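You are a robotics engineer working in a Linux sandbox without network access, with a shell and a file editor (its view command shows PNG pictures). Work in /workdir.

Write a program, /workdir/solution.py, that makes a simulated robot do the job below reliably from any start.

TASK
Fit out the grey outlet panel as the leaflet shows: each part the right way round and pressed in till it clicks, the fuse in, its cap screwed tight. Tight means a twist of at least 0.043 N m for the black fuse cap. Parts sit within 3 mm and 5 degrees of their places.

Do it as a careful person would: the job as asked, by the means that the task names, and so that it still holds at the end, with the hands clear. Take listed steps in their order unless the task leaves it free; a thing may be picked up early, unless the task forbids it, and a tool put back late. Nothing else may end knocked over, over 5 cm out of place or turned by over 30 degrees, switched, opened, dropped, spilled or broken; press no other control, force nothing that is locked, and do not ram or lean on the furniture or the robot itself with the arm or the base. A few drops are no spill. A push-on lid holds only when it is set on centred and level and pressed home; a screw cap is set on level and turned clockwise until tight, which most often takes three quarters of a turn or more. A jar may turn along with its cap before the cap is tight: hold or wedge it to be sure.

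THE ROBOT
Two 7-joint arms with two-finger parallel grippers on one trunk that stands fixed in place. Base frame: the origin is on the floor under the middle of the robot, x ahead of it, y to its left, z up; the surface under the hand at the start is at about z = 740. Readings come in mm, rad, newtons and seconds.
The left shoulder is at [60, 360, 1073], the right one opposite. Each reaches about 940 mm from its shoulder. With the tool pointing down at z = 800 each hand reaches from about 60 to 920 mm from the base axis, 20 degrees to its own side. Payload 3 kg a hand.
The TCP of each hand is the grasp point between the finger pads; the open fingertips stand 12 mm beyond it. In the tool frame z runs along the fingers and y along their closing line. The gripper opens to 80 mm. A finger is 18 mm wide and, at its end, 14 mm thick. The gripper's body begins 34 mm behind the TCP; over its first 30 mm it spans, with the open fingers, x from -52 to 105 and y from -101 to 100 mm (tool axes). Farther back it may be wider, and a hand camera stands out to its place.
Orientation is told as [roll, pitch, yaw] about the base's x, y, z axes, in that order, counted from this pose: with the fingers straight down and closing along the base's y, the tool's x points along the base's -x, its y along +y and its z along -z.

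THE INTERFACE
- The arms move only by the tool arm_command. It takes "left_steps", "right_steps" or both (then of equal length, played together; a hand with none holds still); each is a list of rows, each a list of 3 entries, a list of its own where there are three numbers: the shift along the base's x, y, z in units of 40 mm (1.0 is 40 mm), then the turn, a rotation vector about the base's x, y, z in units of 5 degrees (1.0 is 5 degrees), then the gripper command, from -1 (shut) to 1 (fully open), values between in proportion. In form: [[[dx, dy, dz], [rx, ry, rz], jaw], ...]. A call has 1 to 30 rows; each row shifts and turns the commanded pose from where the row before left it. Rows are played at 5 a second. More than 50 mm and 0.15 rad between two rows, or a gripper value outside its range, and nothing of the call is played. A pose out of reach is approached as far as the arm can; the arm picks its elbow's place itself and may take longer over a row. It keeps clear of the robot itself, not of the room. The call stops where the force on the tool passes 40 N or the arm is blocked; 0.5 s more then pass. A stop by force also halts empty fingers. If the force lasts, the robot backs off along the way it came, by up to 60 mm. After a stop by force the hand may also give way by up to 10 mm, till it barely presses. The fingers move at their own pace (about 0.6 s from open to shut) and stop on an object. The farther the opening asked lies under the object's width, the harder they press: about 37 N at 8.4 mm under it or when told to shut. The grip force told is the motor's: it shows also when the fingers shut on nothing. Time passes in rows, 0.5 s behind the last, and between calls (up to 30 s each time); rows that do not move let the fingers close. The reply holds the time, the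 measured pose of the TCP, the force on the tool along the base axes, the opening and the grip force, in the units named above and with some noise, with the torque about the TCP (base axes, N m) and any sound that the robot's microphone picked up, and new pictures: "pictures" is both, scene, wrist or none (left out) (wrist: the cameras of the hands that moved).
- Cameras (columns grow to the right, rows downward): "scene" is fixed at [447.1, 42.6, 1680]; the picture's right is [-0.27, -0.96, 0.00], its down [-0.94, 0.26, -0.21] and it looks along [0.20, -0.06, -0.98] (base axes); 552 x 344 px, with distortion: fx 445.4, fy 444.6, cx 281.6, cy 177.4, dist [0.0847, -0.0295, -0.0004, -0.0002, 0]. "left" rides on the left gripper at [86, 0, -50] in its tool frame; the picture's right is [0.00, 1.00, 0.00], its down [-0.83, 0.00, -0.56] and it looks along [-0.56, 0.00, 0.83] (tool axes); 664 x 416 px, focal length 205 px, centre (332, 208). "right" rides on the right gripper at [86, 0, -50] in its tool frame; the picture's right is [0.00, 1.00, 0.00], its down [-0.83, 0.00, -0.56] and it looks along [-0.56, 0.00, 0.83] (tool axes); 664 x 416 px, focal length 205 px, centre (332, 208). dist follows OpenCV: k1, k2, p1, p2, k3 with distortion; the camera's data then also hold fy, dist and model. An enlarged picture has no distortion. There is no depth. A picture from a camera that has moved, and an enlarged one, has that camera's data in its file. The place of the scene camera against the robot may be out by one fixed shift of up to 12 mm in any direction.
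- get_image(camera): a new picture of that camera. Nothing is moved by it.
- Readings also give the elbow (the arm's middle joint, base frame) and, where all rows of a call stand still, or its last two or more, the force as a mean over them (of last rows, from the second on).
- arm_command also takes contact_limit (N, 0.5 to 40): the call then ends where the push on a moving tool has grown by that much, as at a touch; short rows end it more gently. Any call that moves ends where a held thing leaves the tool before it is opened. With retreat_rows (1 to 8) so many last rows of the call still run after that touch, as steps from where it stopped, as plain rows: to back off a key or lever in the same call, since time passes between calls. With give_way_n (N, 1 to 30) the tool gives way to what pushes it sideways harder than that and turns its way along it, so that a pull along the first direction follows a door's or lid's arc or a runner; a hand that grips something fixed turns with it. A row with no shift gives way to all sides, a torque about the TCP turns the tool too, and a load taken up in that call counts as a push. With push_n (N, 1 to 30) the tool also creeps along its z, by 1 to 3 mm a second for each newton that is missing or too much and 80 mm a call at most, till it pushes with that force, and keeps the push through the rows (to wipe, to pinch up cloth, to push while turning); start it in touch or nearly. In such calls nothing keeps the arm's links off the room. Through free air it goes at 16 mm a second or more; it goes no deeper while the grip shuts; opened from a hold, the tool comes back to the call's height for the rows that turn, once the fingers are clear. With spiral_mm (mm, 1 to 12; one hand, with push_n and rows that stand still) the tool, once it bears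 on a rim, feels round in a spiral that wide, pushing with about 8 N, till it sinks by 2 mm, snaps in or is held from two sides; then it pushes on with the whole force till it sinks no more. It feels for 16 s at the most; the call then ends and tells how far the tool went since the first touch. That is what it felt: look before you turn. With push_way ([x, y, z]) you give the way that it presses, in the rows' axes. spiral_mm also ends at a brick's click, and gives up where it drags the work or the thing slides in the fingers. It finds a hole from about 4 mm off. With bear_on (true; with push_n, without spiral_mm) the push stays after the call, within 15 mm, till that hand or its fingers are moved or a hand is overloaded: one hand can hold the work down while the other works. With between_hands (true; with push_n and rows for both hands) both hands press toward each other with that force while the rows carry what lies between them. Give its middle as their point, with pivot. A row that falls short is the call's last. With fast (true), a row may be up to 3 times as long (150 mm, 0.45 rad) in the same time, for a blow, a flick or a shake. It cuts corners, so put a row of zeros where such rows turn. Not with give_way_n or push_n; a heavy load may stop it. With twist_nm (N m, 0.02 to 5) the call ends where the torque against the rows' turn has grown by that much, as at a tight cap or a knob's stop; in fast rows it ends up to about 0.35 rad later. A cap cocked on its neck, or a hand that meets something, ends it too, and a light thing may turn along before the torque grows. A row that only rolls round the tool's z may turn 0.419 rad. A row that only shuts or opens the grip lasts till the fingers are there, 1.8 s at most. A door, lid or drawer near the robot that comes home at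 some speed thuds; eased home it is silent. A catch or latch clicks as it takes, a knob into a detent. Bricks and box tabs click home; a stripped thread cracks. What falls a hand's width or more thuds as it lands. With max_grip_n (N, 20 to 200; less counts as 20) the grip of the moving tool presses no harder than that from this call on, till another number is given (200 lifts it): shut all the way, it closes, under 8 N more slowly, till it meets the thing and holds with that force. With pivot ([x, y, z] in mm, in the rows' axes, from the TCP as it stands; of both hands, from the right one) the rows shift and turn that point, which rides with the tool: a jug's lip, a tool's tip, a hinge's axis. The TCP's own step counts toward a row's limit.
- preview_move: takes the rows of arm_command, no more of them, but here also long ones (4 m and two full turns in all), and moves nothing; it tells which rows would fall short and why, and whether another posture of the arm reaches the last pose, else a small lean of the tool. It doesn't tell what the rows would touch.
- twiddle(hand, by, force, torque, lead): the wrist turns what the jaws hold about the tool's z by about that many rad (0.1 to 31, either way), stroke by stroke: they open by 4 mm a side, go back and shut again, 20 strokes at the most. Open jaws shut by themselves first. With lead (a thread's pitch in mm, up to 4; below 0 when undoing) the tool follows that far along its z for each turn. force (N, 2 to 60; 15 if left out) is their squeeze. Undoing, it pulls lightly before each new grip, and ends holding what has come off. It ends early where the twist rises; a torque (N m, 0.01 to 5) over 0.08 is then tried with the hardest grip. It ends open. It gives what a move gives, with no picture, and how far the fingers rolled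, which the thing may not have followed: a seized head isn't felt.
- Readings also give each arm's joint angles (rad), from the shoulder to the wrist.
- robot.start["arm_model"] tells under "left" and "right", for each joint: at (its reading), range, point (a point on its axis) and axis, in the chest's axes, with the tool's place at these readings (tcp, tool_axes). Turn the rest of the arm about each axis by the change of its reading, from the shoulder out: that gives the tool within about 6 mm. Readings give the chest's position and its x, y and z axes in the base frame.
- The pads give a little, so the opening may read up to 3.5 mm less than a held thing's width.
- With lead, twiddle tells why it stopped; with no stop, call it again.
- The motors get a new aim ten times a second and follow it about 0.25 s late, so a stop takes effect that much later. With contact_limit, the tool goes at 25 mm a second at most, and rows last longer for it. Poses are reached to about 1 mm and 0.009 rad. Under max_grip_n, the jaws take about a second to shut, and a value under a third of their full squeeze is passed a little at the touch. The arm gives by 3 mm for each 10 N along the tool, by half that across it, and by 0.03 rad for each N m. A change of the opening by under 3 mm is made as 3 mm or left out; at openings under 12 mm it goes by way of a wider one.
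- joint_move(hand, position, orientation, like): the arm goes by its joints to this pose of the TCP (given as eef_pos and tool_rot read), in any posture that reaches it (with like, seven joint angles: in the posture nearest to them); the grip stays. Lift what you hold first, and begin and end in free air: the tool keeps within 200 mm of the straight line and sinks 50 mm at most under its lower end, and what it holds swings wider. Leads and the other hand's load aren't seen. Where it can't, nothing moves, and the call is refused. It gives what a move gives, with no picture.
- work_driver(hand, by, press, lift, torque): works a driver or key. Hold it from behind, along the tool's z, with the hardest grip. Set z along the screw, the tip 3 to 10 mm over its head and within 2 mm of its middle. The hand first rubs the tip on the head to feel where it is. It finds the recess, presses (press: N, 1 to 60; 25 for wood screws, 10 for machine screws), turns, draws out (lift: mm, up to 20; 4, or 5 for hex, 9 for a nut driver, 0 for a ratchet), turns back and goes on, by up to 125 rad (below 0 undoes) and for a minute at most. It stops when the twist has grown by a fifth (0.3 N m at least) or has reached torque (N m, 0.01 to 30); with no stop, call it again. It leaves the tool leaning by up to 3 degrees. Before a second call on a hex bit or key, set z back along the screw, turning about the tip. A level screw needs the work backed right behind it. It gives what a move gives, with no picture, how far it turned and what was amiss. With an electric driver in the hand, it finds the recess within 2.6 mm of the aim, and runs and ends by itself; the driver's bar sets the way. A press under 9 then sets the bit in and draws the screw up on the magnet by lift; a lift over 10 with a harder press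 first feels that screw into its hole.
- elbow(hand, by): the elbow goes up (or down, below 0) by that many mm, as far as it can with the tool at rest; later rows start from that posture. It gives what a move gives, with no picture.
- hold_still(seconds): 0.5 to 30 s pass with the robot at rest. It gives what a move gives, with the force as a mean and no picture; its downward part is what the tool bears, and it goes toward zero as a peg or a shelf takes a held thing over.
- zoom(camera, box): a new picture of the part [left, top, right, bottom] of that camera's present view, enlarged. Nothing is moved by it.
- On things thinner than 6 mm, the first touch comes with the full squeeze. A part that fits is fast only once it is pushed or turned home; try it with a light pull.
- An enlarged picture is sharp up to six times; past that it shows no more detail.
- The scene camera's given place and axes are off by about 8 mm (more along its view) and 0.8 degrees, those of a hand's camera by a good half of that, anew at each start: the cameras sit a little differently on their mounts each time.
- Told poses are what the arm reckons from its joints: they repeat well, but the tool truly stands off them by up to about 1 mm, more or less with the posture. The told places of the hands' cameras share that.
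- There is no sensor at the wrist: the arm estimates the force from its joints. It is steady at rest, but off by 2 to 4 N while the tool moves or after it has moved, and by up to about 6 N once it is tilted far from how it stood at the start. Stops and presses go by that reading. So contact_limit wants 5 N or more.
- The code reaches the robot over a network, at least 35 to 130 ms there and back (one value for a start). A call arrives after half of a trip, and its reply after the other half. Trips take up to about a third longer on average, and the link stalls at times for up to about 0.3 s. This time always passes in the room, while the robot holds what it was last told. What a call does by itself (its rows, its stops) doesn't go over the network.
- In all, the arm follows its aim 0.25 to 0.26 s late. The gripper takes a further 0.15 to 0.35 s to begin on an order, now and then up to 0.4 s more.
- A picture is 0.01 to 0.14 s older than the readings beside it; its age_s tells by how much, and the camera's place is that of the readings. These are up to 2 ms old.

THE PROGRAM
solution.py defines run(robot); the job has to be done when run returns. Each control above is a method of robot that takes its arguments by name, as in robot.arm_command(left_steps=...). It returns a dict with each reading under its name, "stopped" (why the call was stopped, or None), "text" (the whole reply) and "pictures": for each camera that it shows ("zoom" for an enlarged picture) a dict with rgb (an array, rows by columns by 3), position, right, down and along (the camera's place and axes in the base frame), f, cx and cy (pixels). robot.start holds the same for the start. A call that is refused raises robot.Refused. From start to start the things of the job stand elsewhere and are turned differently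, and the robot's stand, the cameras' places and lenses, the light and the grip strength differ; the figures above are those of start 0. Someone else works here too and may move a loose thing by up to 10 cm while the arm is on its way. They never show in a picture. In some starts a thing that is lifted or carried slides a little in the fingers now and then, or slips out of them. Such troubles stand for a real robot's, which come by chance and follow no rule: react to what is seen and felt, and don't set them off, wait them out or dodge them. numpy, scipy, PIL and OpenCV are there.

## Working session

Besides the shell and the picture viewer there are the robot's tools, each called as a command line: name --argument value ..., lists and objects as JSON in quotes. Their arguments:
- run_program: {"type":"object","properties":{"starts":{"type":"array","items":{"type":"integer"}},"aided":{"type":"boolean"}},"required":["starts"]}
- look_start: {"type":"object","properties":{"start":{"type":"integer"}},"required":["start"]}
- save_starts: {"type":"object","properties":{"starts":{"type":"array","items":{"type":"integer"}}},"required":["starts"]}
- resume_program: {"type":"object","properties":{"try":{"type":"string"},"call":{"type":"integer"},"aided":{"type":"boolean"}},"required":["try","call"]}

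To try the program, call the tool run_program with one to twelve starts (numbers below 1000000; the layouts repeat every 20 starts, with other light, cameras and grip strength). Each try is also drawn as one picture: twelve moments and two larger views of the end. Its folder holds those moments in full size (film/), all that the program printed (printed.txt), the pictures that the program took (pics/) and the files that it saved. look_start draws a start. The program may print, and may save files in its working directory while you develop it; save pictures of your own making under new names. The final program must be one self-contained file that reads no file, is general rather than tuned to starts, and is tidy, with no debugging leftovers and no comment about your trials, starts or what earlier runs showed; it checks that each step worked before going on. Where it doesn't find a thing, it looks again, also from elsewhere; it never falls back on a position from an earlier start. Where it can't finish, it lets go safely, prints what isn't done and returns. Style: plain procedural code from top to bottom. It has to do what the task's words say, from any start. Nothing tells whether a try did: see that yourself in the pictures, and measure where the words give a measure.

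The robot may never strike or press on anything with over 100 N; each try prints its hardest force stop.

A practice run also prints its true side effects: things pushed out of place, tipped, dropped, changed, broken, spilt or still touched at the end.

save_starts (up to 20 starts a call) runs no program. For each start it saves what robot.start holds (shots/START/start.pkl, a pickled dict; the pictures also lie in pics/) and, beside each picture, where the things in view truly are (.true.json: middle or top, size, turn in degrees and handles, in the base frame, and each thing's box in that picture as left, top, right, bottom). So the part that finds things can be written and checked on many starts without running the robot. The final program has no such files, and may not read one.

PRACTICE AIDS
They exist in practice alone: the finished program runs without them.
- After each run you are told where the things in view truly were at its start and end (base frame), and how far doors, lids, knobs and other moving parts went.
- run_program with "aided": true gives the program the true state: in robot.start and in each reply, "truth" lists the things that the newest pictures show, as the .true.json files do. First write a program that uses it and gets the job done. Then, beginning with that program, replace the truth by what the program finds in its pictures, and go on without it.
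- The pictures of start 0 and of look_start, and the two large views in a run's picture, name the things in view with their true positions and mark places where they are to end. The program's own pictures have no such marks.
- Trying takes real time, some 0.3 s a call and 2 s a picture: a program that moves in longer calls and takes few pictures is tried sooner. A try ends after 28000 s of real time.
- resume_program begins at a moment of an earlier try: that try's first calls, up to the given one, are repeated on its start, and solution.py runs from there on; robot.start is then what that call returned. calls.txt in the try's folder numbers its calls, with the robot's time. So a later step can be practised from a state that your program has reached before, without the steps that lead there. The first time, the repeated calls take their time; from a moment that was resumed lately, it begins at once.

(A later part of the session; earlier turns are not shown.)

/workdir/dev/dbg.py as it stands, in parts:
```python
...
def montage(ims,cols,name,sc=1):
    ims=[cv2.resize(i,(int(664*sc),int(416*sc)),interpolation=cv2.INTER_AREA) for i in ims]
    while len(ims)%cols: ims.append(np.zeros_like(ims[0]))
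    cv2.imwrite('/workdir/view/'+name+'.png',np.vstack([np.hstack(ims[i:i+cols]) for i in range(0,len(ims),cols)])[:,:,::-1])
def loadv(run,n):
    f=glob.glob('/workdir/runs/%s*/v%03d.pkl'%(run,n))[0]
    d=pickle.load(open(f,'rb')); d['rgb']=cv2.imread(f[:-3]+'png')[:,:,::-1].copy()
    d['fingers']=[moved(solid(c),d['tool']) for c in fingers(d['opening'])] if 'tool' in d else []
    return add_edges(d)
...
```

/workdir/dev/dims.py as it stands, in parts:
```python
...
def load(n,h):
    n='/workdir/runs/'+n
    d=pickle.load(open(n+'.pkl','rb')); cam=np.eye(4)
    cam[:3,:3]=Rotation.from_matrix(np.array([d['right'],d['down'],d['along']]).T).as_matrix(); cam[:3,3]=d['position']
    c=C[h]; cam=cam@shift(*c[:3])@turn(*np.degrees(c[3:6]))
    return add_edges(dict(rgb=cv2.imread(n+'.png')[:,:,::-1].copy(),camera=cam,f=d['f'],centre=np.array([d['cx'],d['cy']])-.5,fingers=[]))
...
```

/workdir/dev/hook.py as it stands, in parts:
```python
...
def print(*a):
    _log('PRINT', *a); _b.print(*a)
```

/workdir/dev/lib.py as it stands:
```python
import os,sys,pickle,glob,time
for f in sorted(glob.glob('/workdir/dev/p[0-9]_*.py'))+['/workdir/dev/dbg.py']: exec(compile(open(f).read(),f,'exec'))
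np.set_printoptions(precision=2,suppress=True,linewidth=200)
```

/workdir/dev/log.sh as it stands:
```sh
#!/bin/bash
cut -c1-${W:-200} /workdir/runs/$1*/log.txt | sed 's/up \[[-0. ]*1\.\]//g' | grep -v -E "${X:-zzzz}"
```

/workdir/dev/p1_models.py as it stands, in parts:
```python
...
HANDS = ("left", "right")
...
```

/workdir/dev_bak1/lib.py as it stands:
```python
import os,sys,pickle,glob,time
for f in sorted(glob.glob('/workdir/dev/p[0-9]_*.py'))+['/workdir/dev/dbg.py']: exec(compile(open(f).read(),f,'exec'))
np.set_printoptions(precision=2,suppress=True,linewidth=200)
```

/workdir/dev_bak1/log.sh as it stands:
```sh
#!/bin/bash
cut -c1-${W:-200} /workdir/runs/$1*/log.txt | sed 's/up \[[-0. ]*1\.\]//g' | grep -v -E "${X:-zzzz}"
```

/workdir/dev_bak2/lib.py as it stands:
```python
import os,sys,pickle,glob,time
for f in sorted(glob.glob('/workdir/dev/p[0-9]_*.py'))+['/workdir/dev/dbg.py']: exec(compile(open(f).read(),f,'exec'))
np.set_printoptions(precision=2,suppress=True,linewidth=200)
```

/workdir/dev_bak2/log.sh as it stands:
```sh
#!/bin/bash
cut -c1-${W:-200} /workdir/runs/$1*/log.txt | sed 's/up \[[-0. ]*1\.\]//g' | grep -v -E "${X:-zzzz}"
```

```bash
cd /workdir; X='identify|cal |leaflet' W=240 dev/log.sh 024_start16 | sed -n '/STEP 4/,$p'; echo; X='identify|cal |leaflet' W=240 dev/log.sh 024_start19 | sed -n '/STEP 4/,$p' | head -90
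```

```text
[ 239 317.3 v54] STEP 4 fuse socket call 182
[ 241 322.2 v55] grasp fuse socket left pass (551.6 51.9 754.2 yaw -163.3 ) open 27 gap 5.7 reach 69
[ 244 328.5 v56] again 0.97 (535.9 47.1 750.2 yaw 155.9 up [-0.95 -0.29  0.11]) was (535.5 47.1 749.6 yaw 154.7 up [-0.95 -0.29  0.11])
[ 248 335.4 v56] closed (552.6 52.0 754.8 yaw -163.0 ) open 12.8 F [-1.4 -1.2  0.2] grip (17.5 -0.0 -4.6 yaw -40.1 up [ 0.99 -0.    0.12])
[ 250 337.0 v57] grip 0.95 (17.6 0.2 -4.4 yaw -38.3 up [0.99 0.   0.12])
[ 256 343.0 v58] grip 0.98 (17.7 0.2 -4.5 yaw -38.8 up [0.99 0.   0.12])
[ 267 356.2 v59] closed (470.3 -9.1 876.4 yaw 90.1 up [ 0.   -0.68  0.73]) open 9.4 F [-1.9  0.2  1. ] grip (0.6 -0.0 -16.5 yaw 174.3 )
[ 273 364.2 v60] grip 0.87 (2.2 0.1 -17.1 yaw 174.3 )
[ 277 369.2 v61] grip 0.93 (2.2 0.1 -17.1 yaw 174.2 )
[ 278 369.2 v62] panel 0.95 right (630.2 29.5 775.8 yaw 0.1 )
[ 283 377.4 v62] inserted (607.1 -19.0 796.8 yaw 0.0 up [-0.    0.01  1.  ]) open 9.4 F [ 0.8 -0.1  0.5] part-seat [-0.01  0.23  3.91]
[ 287 384.8 v62]    reply stopped in row 5 (right hand): the force on the tool changed by as much as was asked; the commanded pose now l []
[ 290 387.0 v62] push {'push_n': 14} (610.2 -19.1 798.4 yaw -0.0 up [-0.   -0.01  1.  ]) open 0.0 F [-3.1 -1.9 14.8]
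[ 295 389.2 v62]    reply None ['heard: snap']
[ 295 389.2 v62] push {'push_n': 20} (609.8 -19.3 797.1 yaw -0.0 ) open 0.0 F [-8.2 -4.9 21.6]
[ 297 392.5 v63] panel 0.93 right (630.2 29.7 775.7 yaw 0.1 )
[ 298 392.5 v64] height fuse socket 0.12 0.95
[ 298 392.5 v64] STEP 5 fuse call 227
[ 301 398.8 v65] grasp fuse right fit (675.0 -211.0 778.5 yaw 135.0 ) open 21 gap 9.9 reach 79
[ 303 404.5 v66] fuse 0.96 (675.2 -211.5 744.5 yaw 0.0 up [ 0.01 -0.01  1.  ])
[ 303 404.5 v66] again 0.96 (675.2 -211.5 744.5 yaw 0.0 up [ 0.01 -0.01  1.  ]) was (674.6 -210.7 744.5 yaw 0.0 up [ 0.02 -0.01  1.  ])
[ 307 411.9 v66] closed (676.4 -211.9 779.0 yaw 135.1 ) open 5.2 F [0.2 0.5 0.5] grip (1.2 0.0 -34.6 yaw -135.1 up [-0.02 -0.    1.  ])
[ 308 413.5 v67] grip 0.98 (2.4 0.6 -35.0 yaw -135.1 up [-0.03 -0.02  1.  ])
[ 313 418.7 v68] grip 0.95 (2.4 0.6 -35.0 yaw -135.1 up [-0.03 -0.02  1.  ])
[ 314 418.7 v69] panel 0.92 right (630.0 29.5 775.5 yaw 0.0 )
[ 320 426.6 v69] inserted (607.8 -18.9 802.7 yaw 0.1 up [0.04 0.02 1.  ]) open 5.2 F [ 0.5 -0.8  0.3] part-seat [-0.01  0.08  8.08]
[ 322 431.5 v70] panel 0.92 right (630.3 29.6 775.5 yaw 0.0 )
[ 323 431.5 v71] height fuse -0.41 0.97
[ 323 431.5 v71] STEP 6 fuse cap call 251
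[ 325 437.8 v71] unwound right [0.688, -0.965, -0.827, 2.758, -0.693, 1.244, 0.396] [0.234, -0.723, -0.419, 2.791, -0.316, 1.052, 0.075]
[ 326 437.8 v72] grasp fuse cap right fit (500.9 -53.8 760.5 yaw -0.9 ) open 33 gap 31.6 reach 74
[ 328 442.4 v73] again 0.83 (500.0 -54.1 740.1 yaw -2.3 ) was (500.9 -53.8 740.5 yaw -0.9 )
[ 331 449.2 v73] closed (500.5 -54.5 760.1 yaw -2.2 up [0.   0.01 1.  ]) open 16.6 F [ 0.  -0.1  1.2] grip (-0.5 0.0 -20.0 yaw -0.1 up [-0.   -0.01  1.  ])
[ 333 450.8 v74] grip 0.98 (-0.2 0.1 -20.3 yaw -0.1 up [ 0.04 -0.01  1.  ])
[ 335 453.2 v75] grip 0.97 (-0.1 0.1 -20.4 yaw -0.2 up [ 0.04 -0.    1.  ])
[ 336 453.2 v76] panel 0.92 right (630.0 29.7 775.8 yaw 0.0 )
[ 342 459.7 v76] inserted (608.4 -18.5 802.4 yaw -0.1 up [-0.04  0.    1.  ]) open 16.6 F [-1.5  1.1  0.1] part-seat [0.04 0.61 3.21]
[ 413 530.0 v76]    reply None ['fingers rolled: 17.453', 'strokes: 7']
[ 431 553.3 v76]    reply the twist at the wrist rose to the torque asked for ['fingers rolled: 1.117', 'strokes: 3', 'stopped: the twist at the wrist rose to the torque asked for']
[ 441 567.8 v76]    reply the twist at the wrist rose to the torque asked for ['fingers rolled: 0.349', 'strokes: 2', 'stopped: the twist at the wrist rose to the torque asked for']
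[ 443 570.9 v77] panel 0.91 right (632.6 29.3 777.6 yaw -1.9 up [-0.03 -0.    1.  ])
[ 444 570.9 v78] height fuse cap -0.69 0.69
[ 446 577.3 v78] PRINT The panel is fitted out.

[ 280 359.7 v62] STEP 4 fuse socket call 204
[ 282 364.5 v63] grasp fuse socket left pass (511.8 -57.0 754.3 yaw -138.4 ) open 29 gap 14.6 reach 104
[ 284 369.7 v64] again 0.99 (498.2 -67.9 749.7 yaw 179.4 up [-0.74 -0.66  0.11]) was (499.2 -68.2 749.6 yaw 179.3 up [-0.74 -0.66  0.11])
[ 286 372.9 v64] creep left 1.2 off [-0.15 -0.12  1.23] (510.7 -56.8 777.5 yaw -138.9 ) open 28.2 F [-0.6  0.   0.1]
[ 288 376.8 v64] closed (510.9 -56.8 754.5 yaw -138.4 ) open 12.9 F [-0.7 -0.2  0.1] grip (16.9 -0.0 -4.8 yaw -40.9 up [ 0.99 -0.    0.11])
[ 290 378.4 v65] grip 0.96 (16.9 0.1 -4.5 yaw -40.0 up [ 0.99 -0.    0.12])
[ 296 384.5 v66] grip 0.98 (17.0 0.1 -4.6 yaw -40.4 up [ 0.99 -0.    0.12])
[ 306 397.7 v67] closed (470.4 -27.7 876.7 yaw 89.8 up [-0.   -0.67  0.74]) open 9.6 F [-3.3  1.7 -0.8] grip (0.3 0.0 -15.9 yaw 174.2 )
[ 312 405.7 v68] grip 0.91 (1.4 -0.4 -16.5 yaw 174.2 up [-0.01 -0.01  1.  ])
[ 315 410.6 v69] grip 0.92 (1.4 -0.4 -16.5 yaw 174.3 up [-0.01 -0.01  1.  ])
[ 316 410.6 v70] panel 0.94 right (631.0 29.6 776.5 yaw 0.1 )
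[ 322 418.8 v70] inserted (609.1 -18.9 796.4 yaw 0.1 up [0.01 0.   1.  ]) open 9.6 F [-0.8  1.7  0.5] part-seat [ 0.3  -0.21  3.31]
[ 326 426.4 v70] creep left 1.5 off [-0.36  0.44  1.34] (609.7 -18.7 799.9 yaw 0.1 ) open 0.0 F [-1.3  2.2  2.5]
[ 330 428.6 v70] push {'push_n': 14} (610.4 -18.3 799.6 yaw 0.1 up [-0.01 -0.    1.  ]) open 0.0 F [-4.7  1.4 14.5]
[ 334 430.8 v70] push {'push_n': 20} (610.5 -18.3 799.5 yaw 0.1 up [-0.01 -0.    1.  ]) open 0.0 F [-6.4  0.5 18.6]
[ 337 433.0 v70]    reply None ['heard: snap']
[ 337 433.0 v70] push {'push_n': 26} (610.1 -18.5 798.6 yaw 0.1 ) open 0.0 F [-12.1  -5.4  27.3]
[ 340 436.2 v71] panel 0.93 right (631.4 29.5 776.6 yaw 0.2 )
[ 341 436.2 v72] height fuse socket -0.07 0.95
[ 341 436.2 v72] STEP 5 fuse call 250
[ 344 442.4 v73] grasp fuse right fit (676.3 -211.8 778.4 yaw 120.1 ) open 21 gap 9.8 reach 93
[ 347 447.8 v74] fuse 0.97 (676.3 -212.1 744.4 yaw 0.1 up [-0.   -0.01  1.  ])
[ 347 447.8 v74] again 0.97 (676.3 -212.1 744.4 yaw 0.1 up [-0.   -0.01  1.  ]) was (676.1 -211.8 744.4 yaw 0.1 up [ 0.01 -0.    1.  ])
[ 351 454.7 v74] closed (675.6 -212.6 778.0 yaw 120.0 ) open 5.3 F [-0.3  1.7  1. ] grip (0.3 -0.0 -33.5 yaw -119.9 up [-0.01  0.    1.  ])
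[ 352 456.3 v75] grip 0.98 (1.9 -0.6 -33.3 yaw -119.8 up [-0.03  0.    1.  ])
[ 356 461.1 v76] grip 0.98 (1.8 -0.5 -33.3 yaw -119.8 up [-0.02 -0.01  1.  ])
[ 357 461.1 v77] panel 0.94 right (631.2 29.7 776.3 yaw 0.1 )
[ 363 469.0 v77] inserted (608.9 -18.2 801.5 yaw -0.1 up [0.02 0.   1.  ]) open 5.3 F [-0.6  0.3  0.7] part-seat [-0.42  0.28  7.87]
[ 367 473.8 v78] panel 0.93 right (631.1 29.7 776.6 yaw 0.1 )
[ 368 473.8 v79] height fuse -0.13 0.98
[ 368 473.8 v79] STEP 6 fuse cap call 274
[ 370 480.1 v79] unwound right [0.677, -0.953, -0.817, 2.758, -0.681, 1.236, 0.386] [0.237, -0.728, -0.421, 2.793, -0.321, 1.051, 0.075]
[ 371 480.1 v80] grasp fuse cap right fit (562.7 -95.9 760.6 yaw 13.7 ) open 33 gap 9.4 reach 96
[ 373 484.5 v81] again 0.84 (562.2 -95.9 740.9 yaw -1.8 ) was (562.7 -95.9 740.6 yaw -1.3 )
[ 376 491.3 v81] closed (562.5 -95.2 761.2 yaw 12.8 ) open 16.7 F [-0.5 -1.   1.8] grip (-0.4 0.0 -20.4 yaw -15.1 up [-0.01 -0.    1.  ])
[ 379 492.9 v82] grip 0.88 (0.4 -0.6 -21.2 yaw -15.1 up [0.03 0.   1.  ])
[ 381 495.4 v83] grip 0.81 (2.3 -0.6 -21.6 yaw -15.4 up [-0.18  0.01  0.98])
[ 382 495.4 v84] panel 0.92 right (631.2 29.6 776.3 yaw 0.1 )
[ 388 502.6 v84]    reply stopped in row 5 (right hand): the force on the tool changed by as much as was asked; the commanded pose now l []
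[ 388 502.6 v84] creep left 4.2 off [1.08 0.26 4.08] (613.0 -18.4 808.0 yaw -0.1 up [ 0.19 -0.01  0.98]) open 16.7 F [-0.7  1.2 -1.7]
[ 402 510.4 v84]    reply stopped in row 2 (right hand): it sank and bears again, or is held from two sides; the commanded pose is now t ['the right tool went since the first touch: [-0.3, 0.0, -4.8]']
[ 402 510.4 v84] push {'push_n': 5, 'spiral_mm': 4, 'push_way': [0, 0, -1]} (612.8 -18.4 803.3 yaw -0.3 up [0.19 0.   0.98]) open 16.6 F [-2.4  0.8  0.8]
[ 402 510.4 v84] inserted (612.8 -18.4 803.3 yaw -0.3 up [0.19 0.   0.98]) open 16.6 F [-2.4  0.8  0.8] part-seat [0.8  0.02 2.39]
[ 440 554.8 v84]    reply the grip shut on nothing ['fingers rolled: 7.854', 'strokes: 4', 'stopped: the grip shut on nothing']
[ 440 554.8 v84] PRINT The fuse cap: the cap does not get tight
[ 446 564.7 v85] panel 0.92 right (630.5 29.8 776.4 yaw 0.1 )
[ 446 564.7 v86] height fuse cap 1.59 0.73
[ 447 564.7 v86] grasp fuse cap right fit (609.7 -19.0 801.0 yaw 0.1 ) open 33 gap 8.3 reach 78
[ 448 567.3 v87] again 0.85 (609.5 -18.8 781.5 yaw -1.5 ) was (609.7 -19.0 781.0 yaw 0.1 )
[ 451 574.1 v87] closed (609.6 -18.7 802.1 yaw -1.4 ) open 17.0 F [-0.9  1.2  1.6] grip (-0.1 0.0 -20.5 yaw -0.2 )
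[ 486 610.4 v87]    reply it has come off its thread and is still held ['fingers rolled: -10.821', 'strokes: 4', 'stopped: it has come off its thread and is still held']
[ 489 613.4 v88] grip 0.73 (1.3 -0.4 -21.9 yaw -0.3 )
[ 492 618.0 v88] TROUBLE in move the right hand cannot get to [609. -18. 830.] ['(380.3 419.7 1030.1 yaw -0.0 ) open 20.8 F [ 0.3 -0.9 -0.3]', '(608.5 -18.9 850.2 yaw -80.7 ) open 17.1 F [-1.5  0.4 -0.3]']
[ 492 618.0 v88] PRINT The fuse cap: the right hand cannot get to [609. -18. 830.]
[ 496 623.5 v88] TROUBLE in move the right hand cannot get to [ 479. -120.  787.] ['(380.3 419.8 1030.1 yaw -0.0 ) open 20.8 F [ 0.1 -1.6  0.3]', '(607.5 -19.4 874.2 yaw -80.2 ) open 17.1 F [-0.5  0.1 -0.3]']
[ 500 628.9 v88] TROUBLE in move the right hand cannot get to [ 479. -120.  787.] ['(380.3 419.8 1030.1 yaw -0.0 ) open 20.8 F [-0.3 -1.2  0.4]', '(607.5 -19.1 899.0 yaw -80.2 ) open 17.1 F [-0.8  0.1 -2.8]']
[ 501 630.7 v88]    reply None ['heard: thud']
[ 504 636.0 v88] TROUBLE in move the right hand cannot get to [ 380. -420. 1030.] ['(380.2 419.7 1030.1 yaw -0.0 ) open 20.8 F [-0.2 -0.4  0.3]', '(605.3 -23.6 959.4 yaw -80.2 ) open 25.1 F [-1.2  0.3 -1. ]']
[ 509 646.1 v89] panel 0.91 right (630.6 29.7 776.4 yaw 0.1 )
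[ 510 646.1 v90] height fuse cap None 0.21
[ 524 672.6 v95] changed [array([589.68,  -8.75, 776.21])]
[ 531 678.9 v97] locate [589.68  -8.75 776.21] fuse cap 0.90 (600.3 -8.3 784.6 yaw 114.2 up [-0.93 -0.36  0.1 ])
[ 534 678.9 v97] grasp fuse cap right move (584.4 -14.5 796.4 yaw 21.5 up [-0.19 -0.08  0.98]) open 31 gap 5.4 reach 98
[ 537 687.3 v98] again 0.84 (600.1 -7.3 784.3 yaw 115.6 up [-0.92 -0.39  0.1 ]) was (600.3 -8.3 784.6 yaw 114.2 up [-0.93 -0.36  0.1 ])
[ 540 694.1 v98] closed (584.4 -13.8 796.4 yaw 22.8 up [-0.19 -0.08  0.98]) open 16.4 F [ 0.6  0.9 -0.8] grip (14.1 0.0 -15.4 yaw 98.3 up [-0.95 -0.    0.3 ])
[ 543 695.7 v99] grip 0.78 (15.9 -0.5 -21.9 yaw 105.8 up [-0.81 -0.    0.58])
[ 549 705.0 v99] put down (488.4 -120.0 749.0 yaw 90.1 up [-1. -0.  0.])
[ 549 705.0 v99] grasp fuse cap left pass (491.9 -120.0 754.2 yaw -179.9 ) open 33 gap 47.0 reach 60
[ 553 713.9 v99] unwound right [2.244, 0.846, -2.452, 2.772, 0.55, 1.15, -0.644] [0.229, -0.723, -0.415, 2.791, -0.307, 1.052, 0.072]
[ 556 720.2 v100] flipped
[ 556 720.2 v100] again 0.82 (469.0 -118.1 749.2 yaw 89.6 up [ 1.   -0.01  0.  ]) was (488.4 -120.0 749.0 yaw 90.1 up [-1. -0.  0.])
[ 556 720.2 v100] grasp fuse cap right pass (465.5 -118.1 754.4 yaw -0.4 ) open 33 gap 58.5 reach 79
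[ 561 730.2 v101] flipped
[ 561 730.2 v101] again 0.70 (487.1 -118.5 748.6 yaw 89.6 up [-1.    0.01 -0.  ]) was (469.0 -118.1 749.2 yaw 89.6 up [ 1.   -0.01  0.  ])
[ 561 730.2 v101] grasp fuse cap left pass (490.6 -118.5 754.2 yaw 179.7 ) open 33 gap 46.1 reach 61
[ 566 740.1 v102] flipped
[ 566 740.1 v102] again 0.85 (469.2 -118.2 749.2 yaw 89.7 up [ 1.   -0.01  0.  ]) was (487.1 -118.5 748.6 yaw 89.6 up [-1.    0.01 -0.  ])
[ 566 740.1 v102] PRINT The fuse cap: the fuse cap does not stay in one place
[ 572 752.5 v103] panel 0.93 right (630.6 29.7 776.8 yaw 0.1 )
[ 573 752.5 v104] height fuse cap None 0.19
[ 586 777.8 v109] grasp fuse cap left pass (490.3 -118.7 754.5 yaw -179.9 ) open 33 gap 45.9 reach 61
[ 591 787.7 v110] flipped
[ 591 787.7 v110] again 0.86 (469.0 -118.4 749.2 yaw 90.1 up [ 1. -0. -0.]) was (486.8 -118.7 749.3 yaw 90.6 up [-1. -0.  0.])
[ 591 787.7 v110] grasp fuse cap right pass (465.5 -118.4 754.4 yaw -0.2 ) open 33 gap 58.6 reach 79
[ 595 797.7 v111] flipped
[ 595 797.7 v111] again 0.72 (487.5 -118.6 748.5 yaw 90.7 up [-1.   -0.01  0.  ]) was (469.0 -118.4 749.2 yaw 90.1 up [ 1. -0. -0.])
[ 595 797.7 v111] grasp fuse cap left pass (491.0 -118.5 754.2 yaw -179.7 ) open 33 gap 45.3 reach 61
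[ 600 807.7 v112] flipped
[ 600 807.7 v112] again 0.83 (468.7 -118.4 749.0 yaw 90.2 up [ 1. -0. -0.]) was (487.5 -118.6 748.5 yaw 90.7 up [-1.   -0.01  0.  ])
[ 600 807.7 v112] PRINT The fuse cap: the fuse cap does not stay in one place
```

View /workdir/runs/024_start16/film.png

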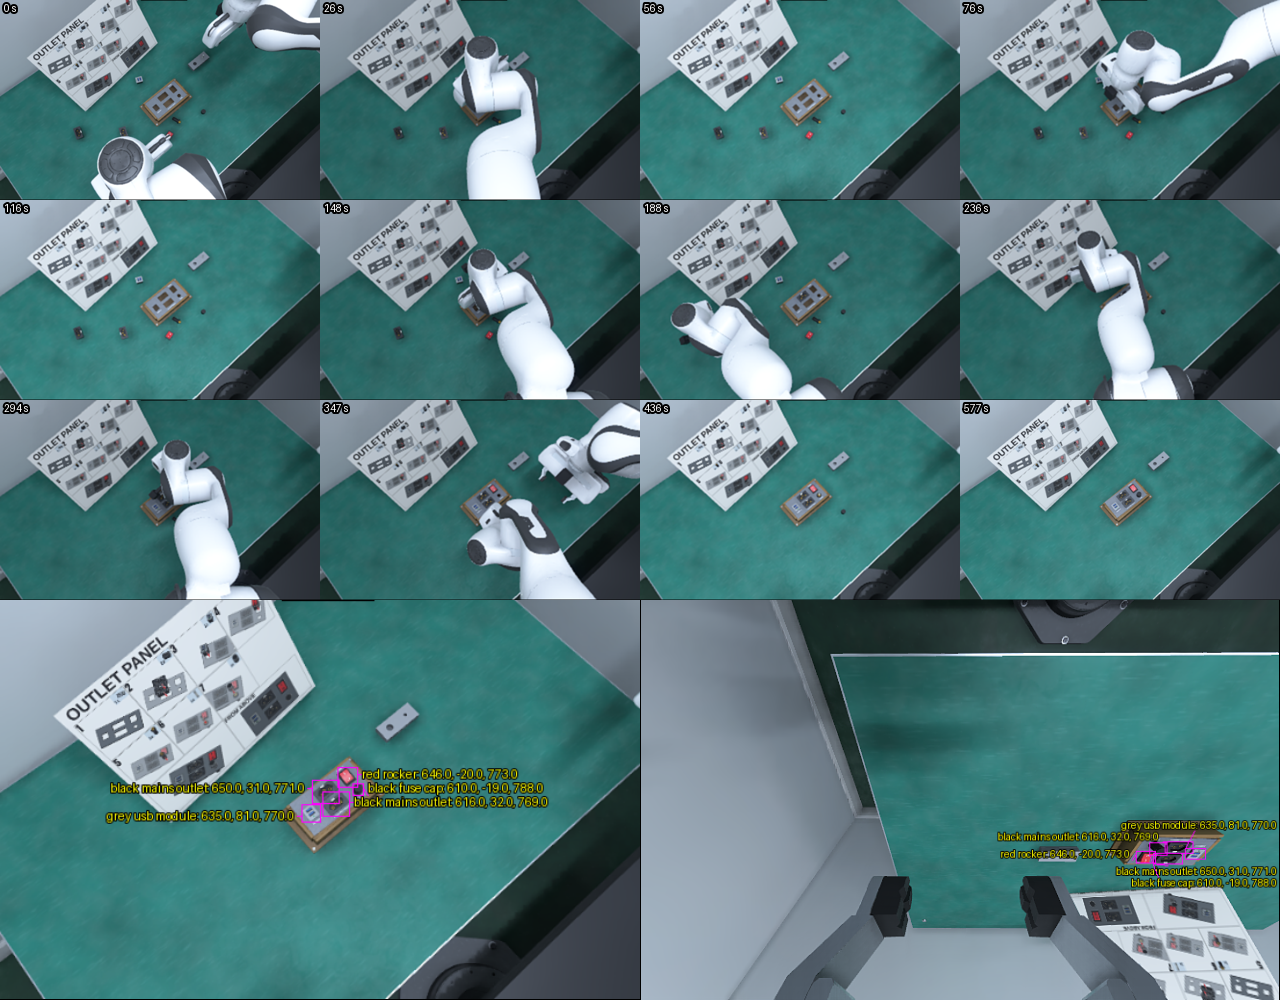

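```bash
cd /workdir; cat > /tmp/t2.py <<'EOF'
exec(open('/workdir/dev/lib.py').read())
ims=[]
for n in (82,83,86,88,96,97,99,100,101):
    v=loadv('024_start19',n); ims.append((255*(v['rgb']/255.)**0.5).astype(np.uint8))
montage(ims,3,'m',0.85)
st=pickle.load(open('/workdir/runs/024_start19/step6.pkl','rb'))[1]
for h in HANDS: print({k:np.round(v,3).tolist() for k,v in st['arm_model'][h].items()})
EOF
python3 /tmp/t2.py
```

```text
Traceback (most recent call last):
  File "/tmp/t2.py", line 7, in <module>
    for h in HANDS: print({k:np.round(v,3).tolist() for k,v in st['arm_model'][h].items()})
                             ~~~~~~~~^^^^^
numpy._core._exceptions._UFuncOutputCastingError: Cannot cast ufunc 'multiply' output from dtype('float64') to dtype('bool') with casting rule 'same_kind'
```

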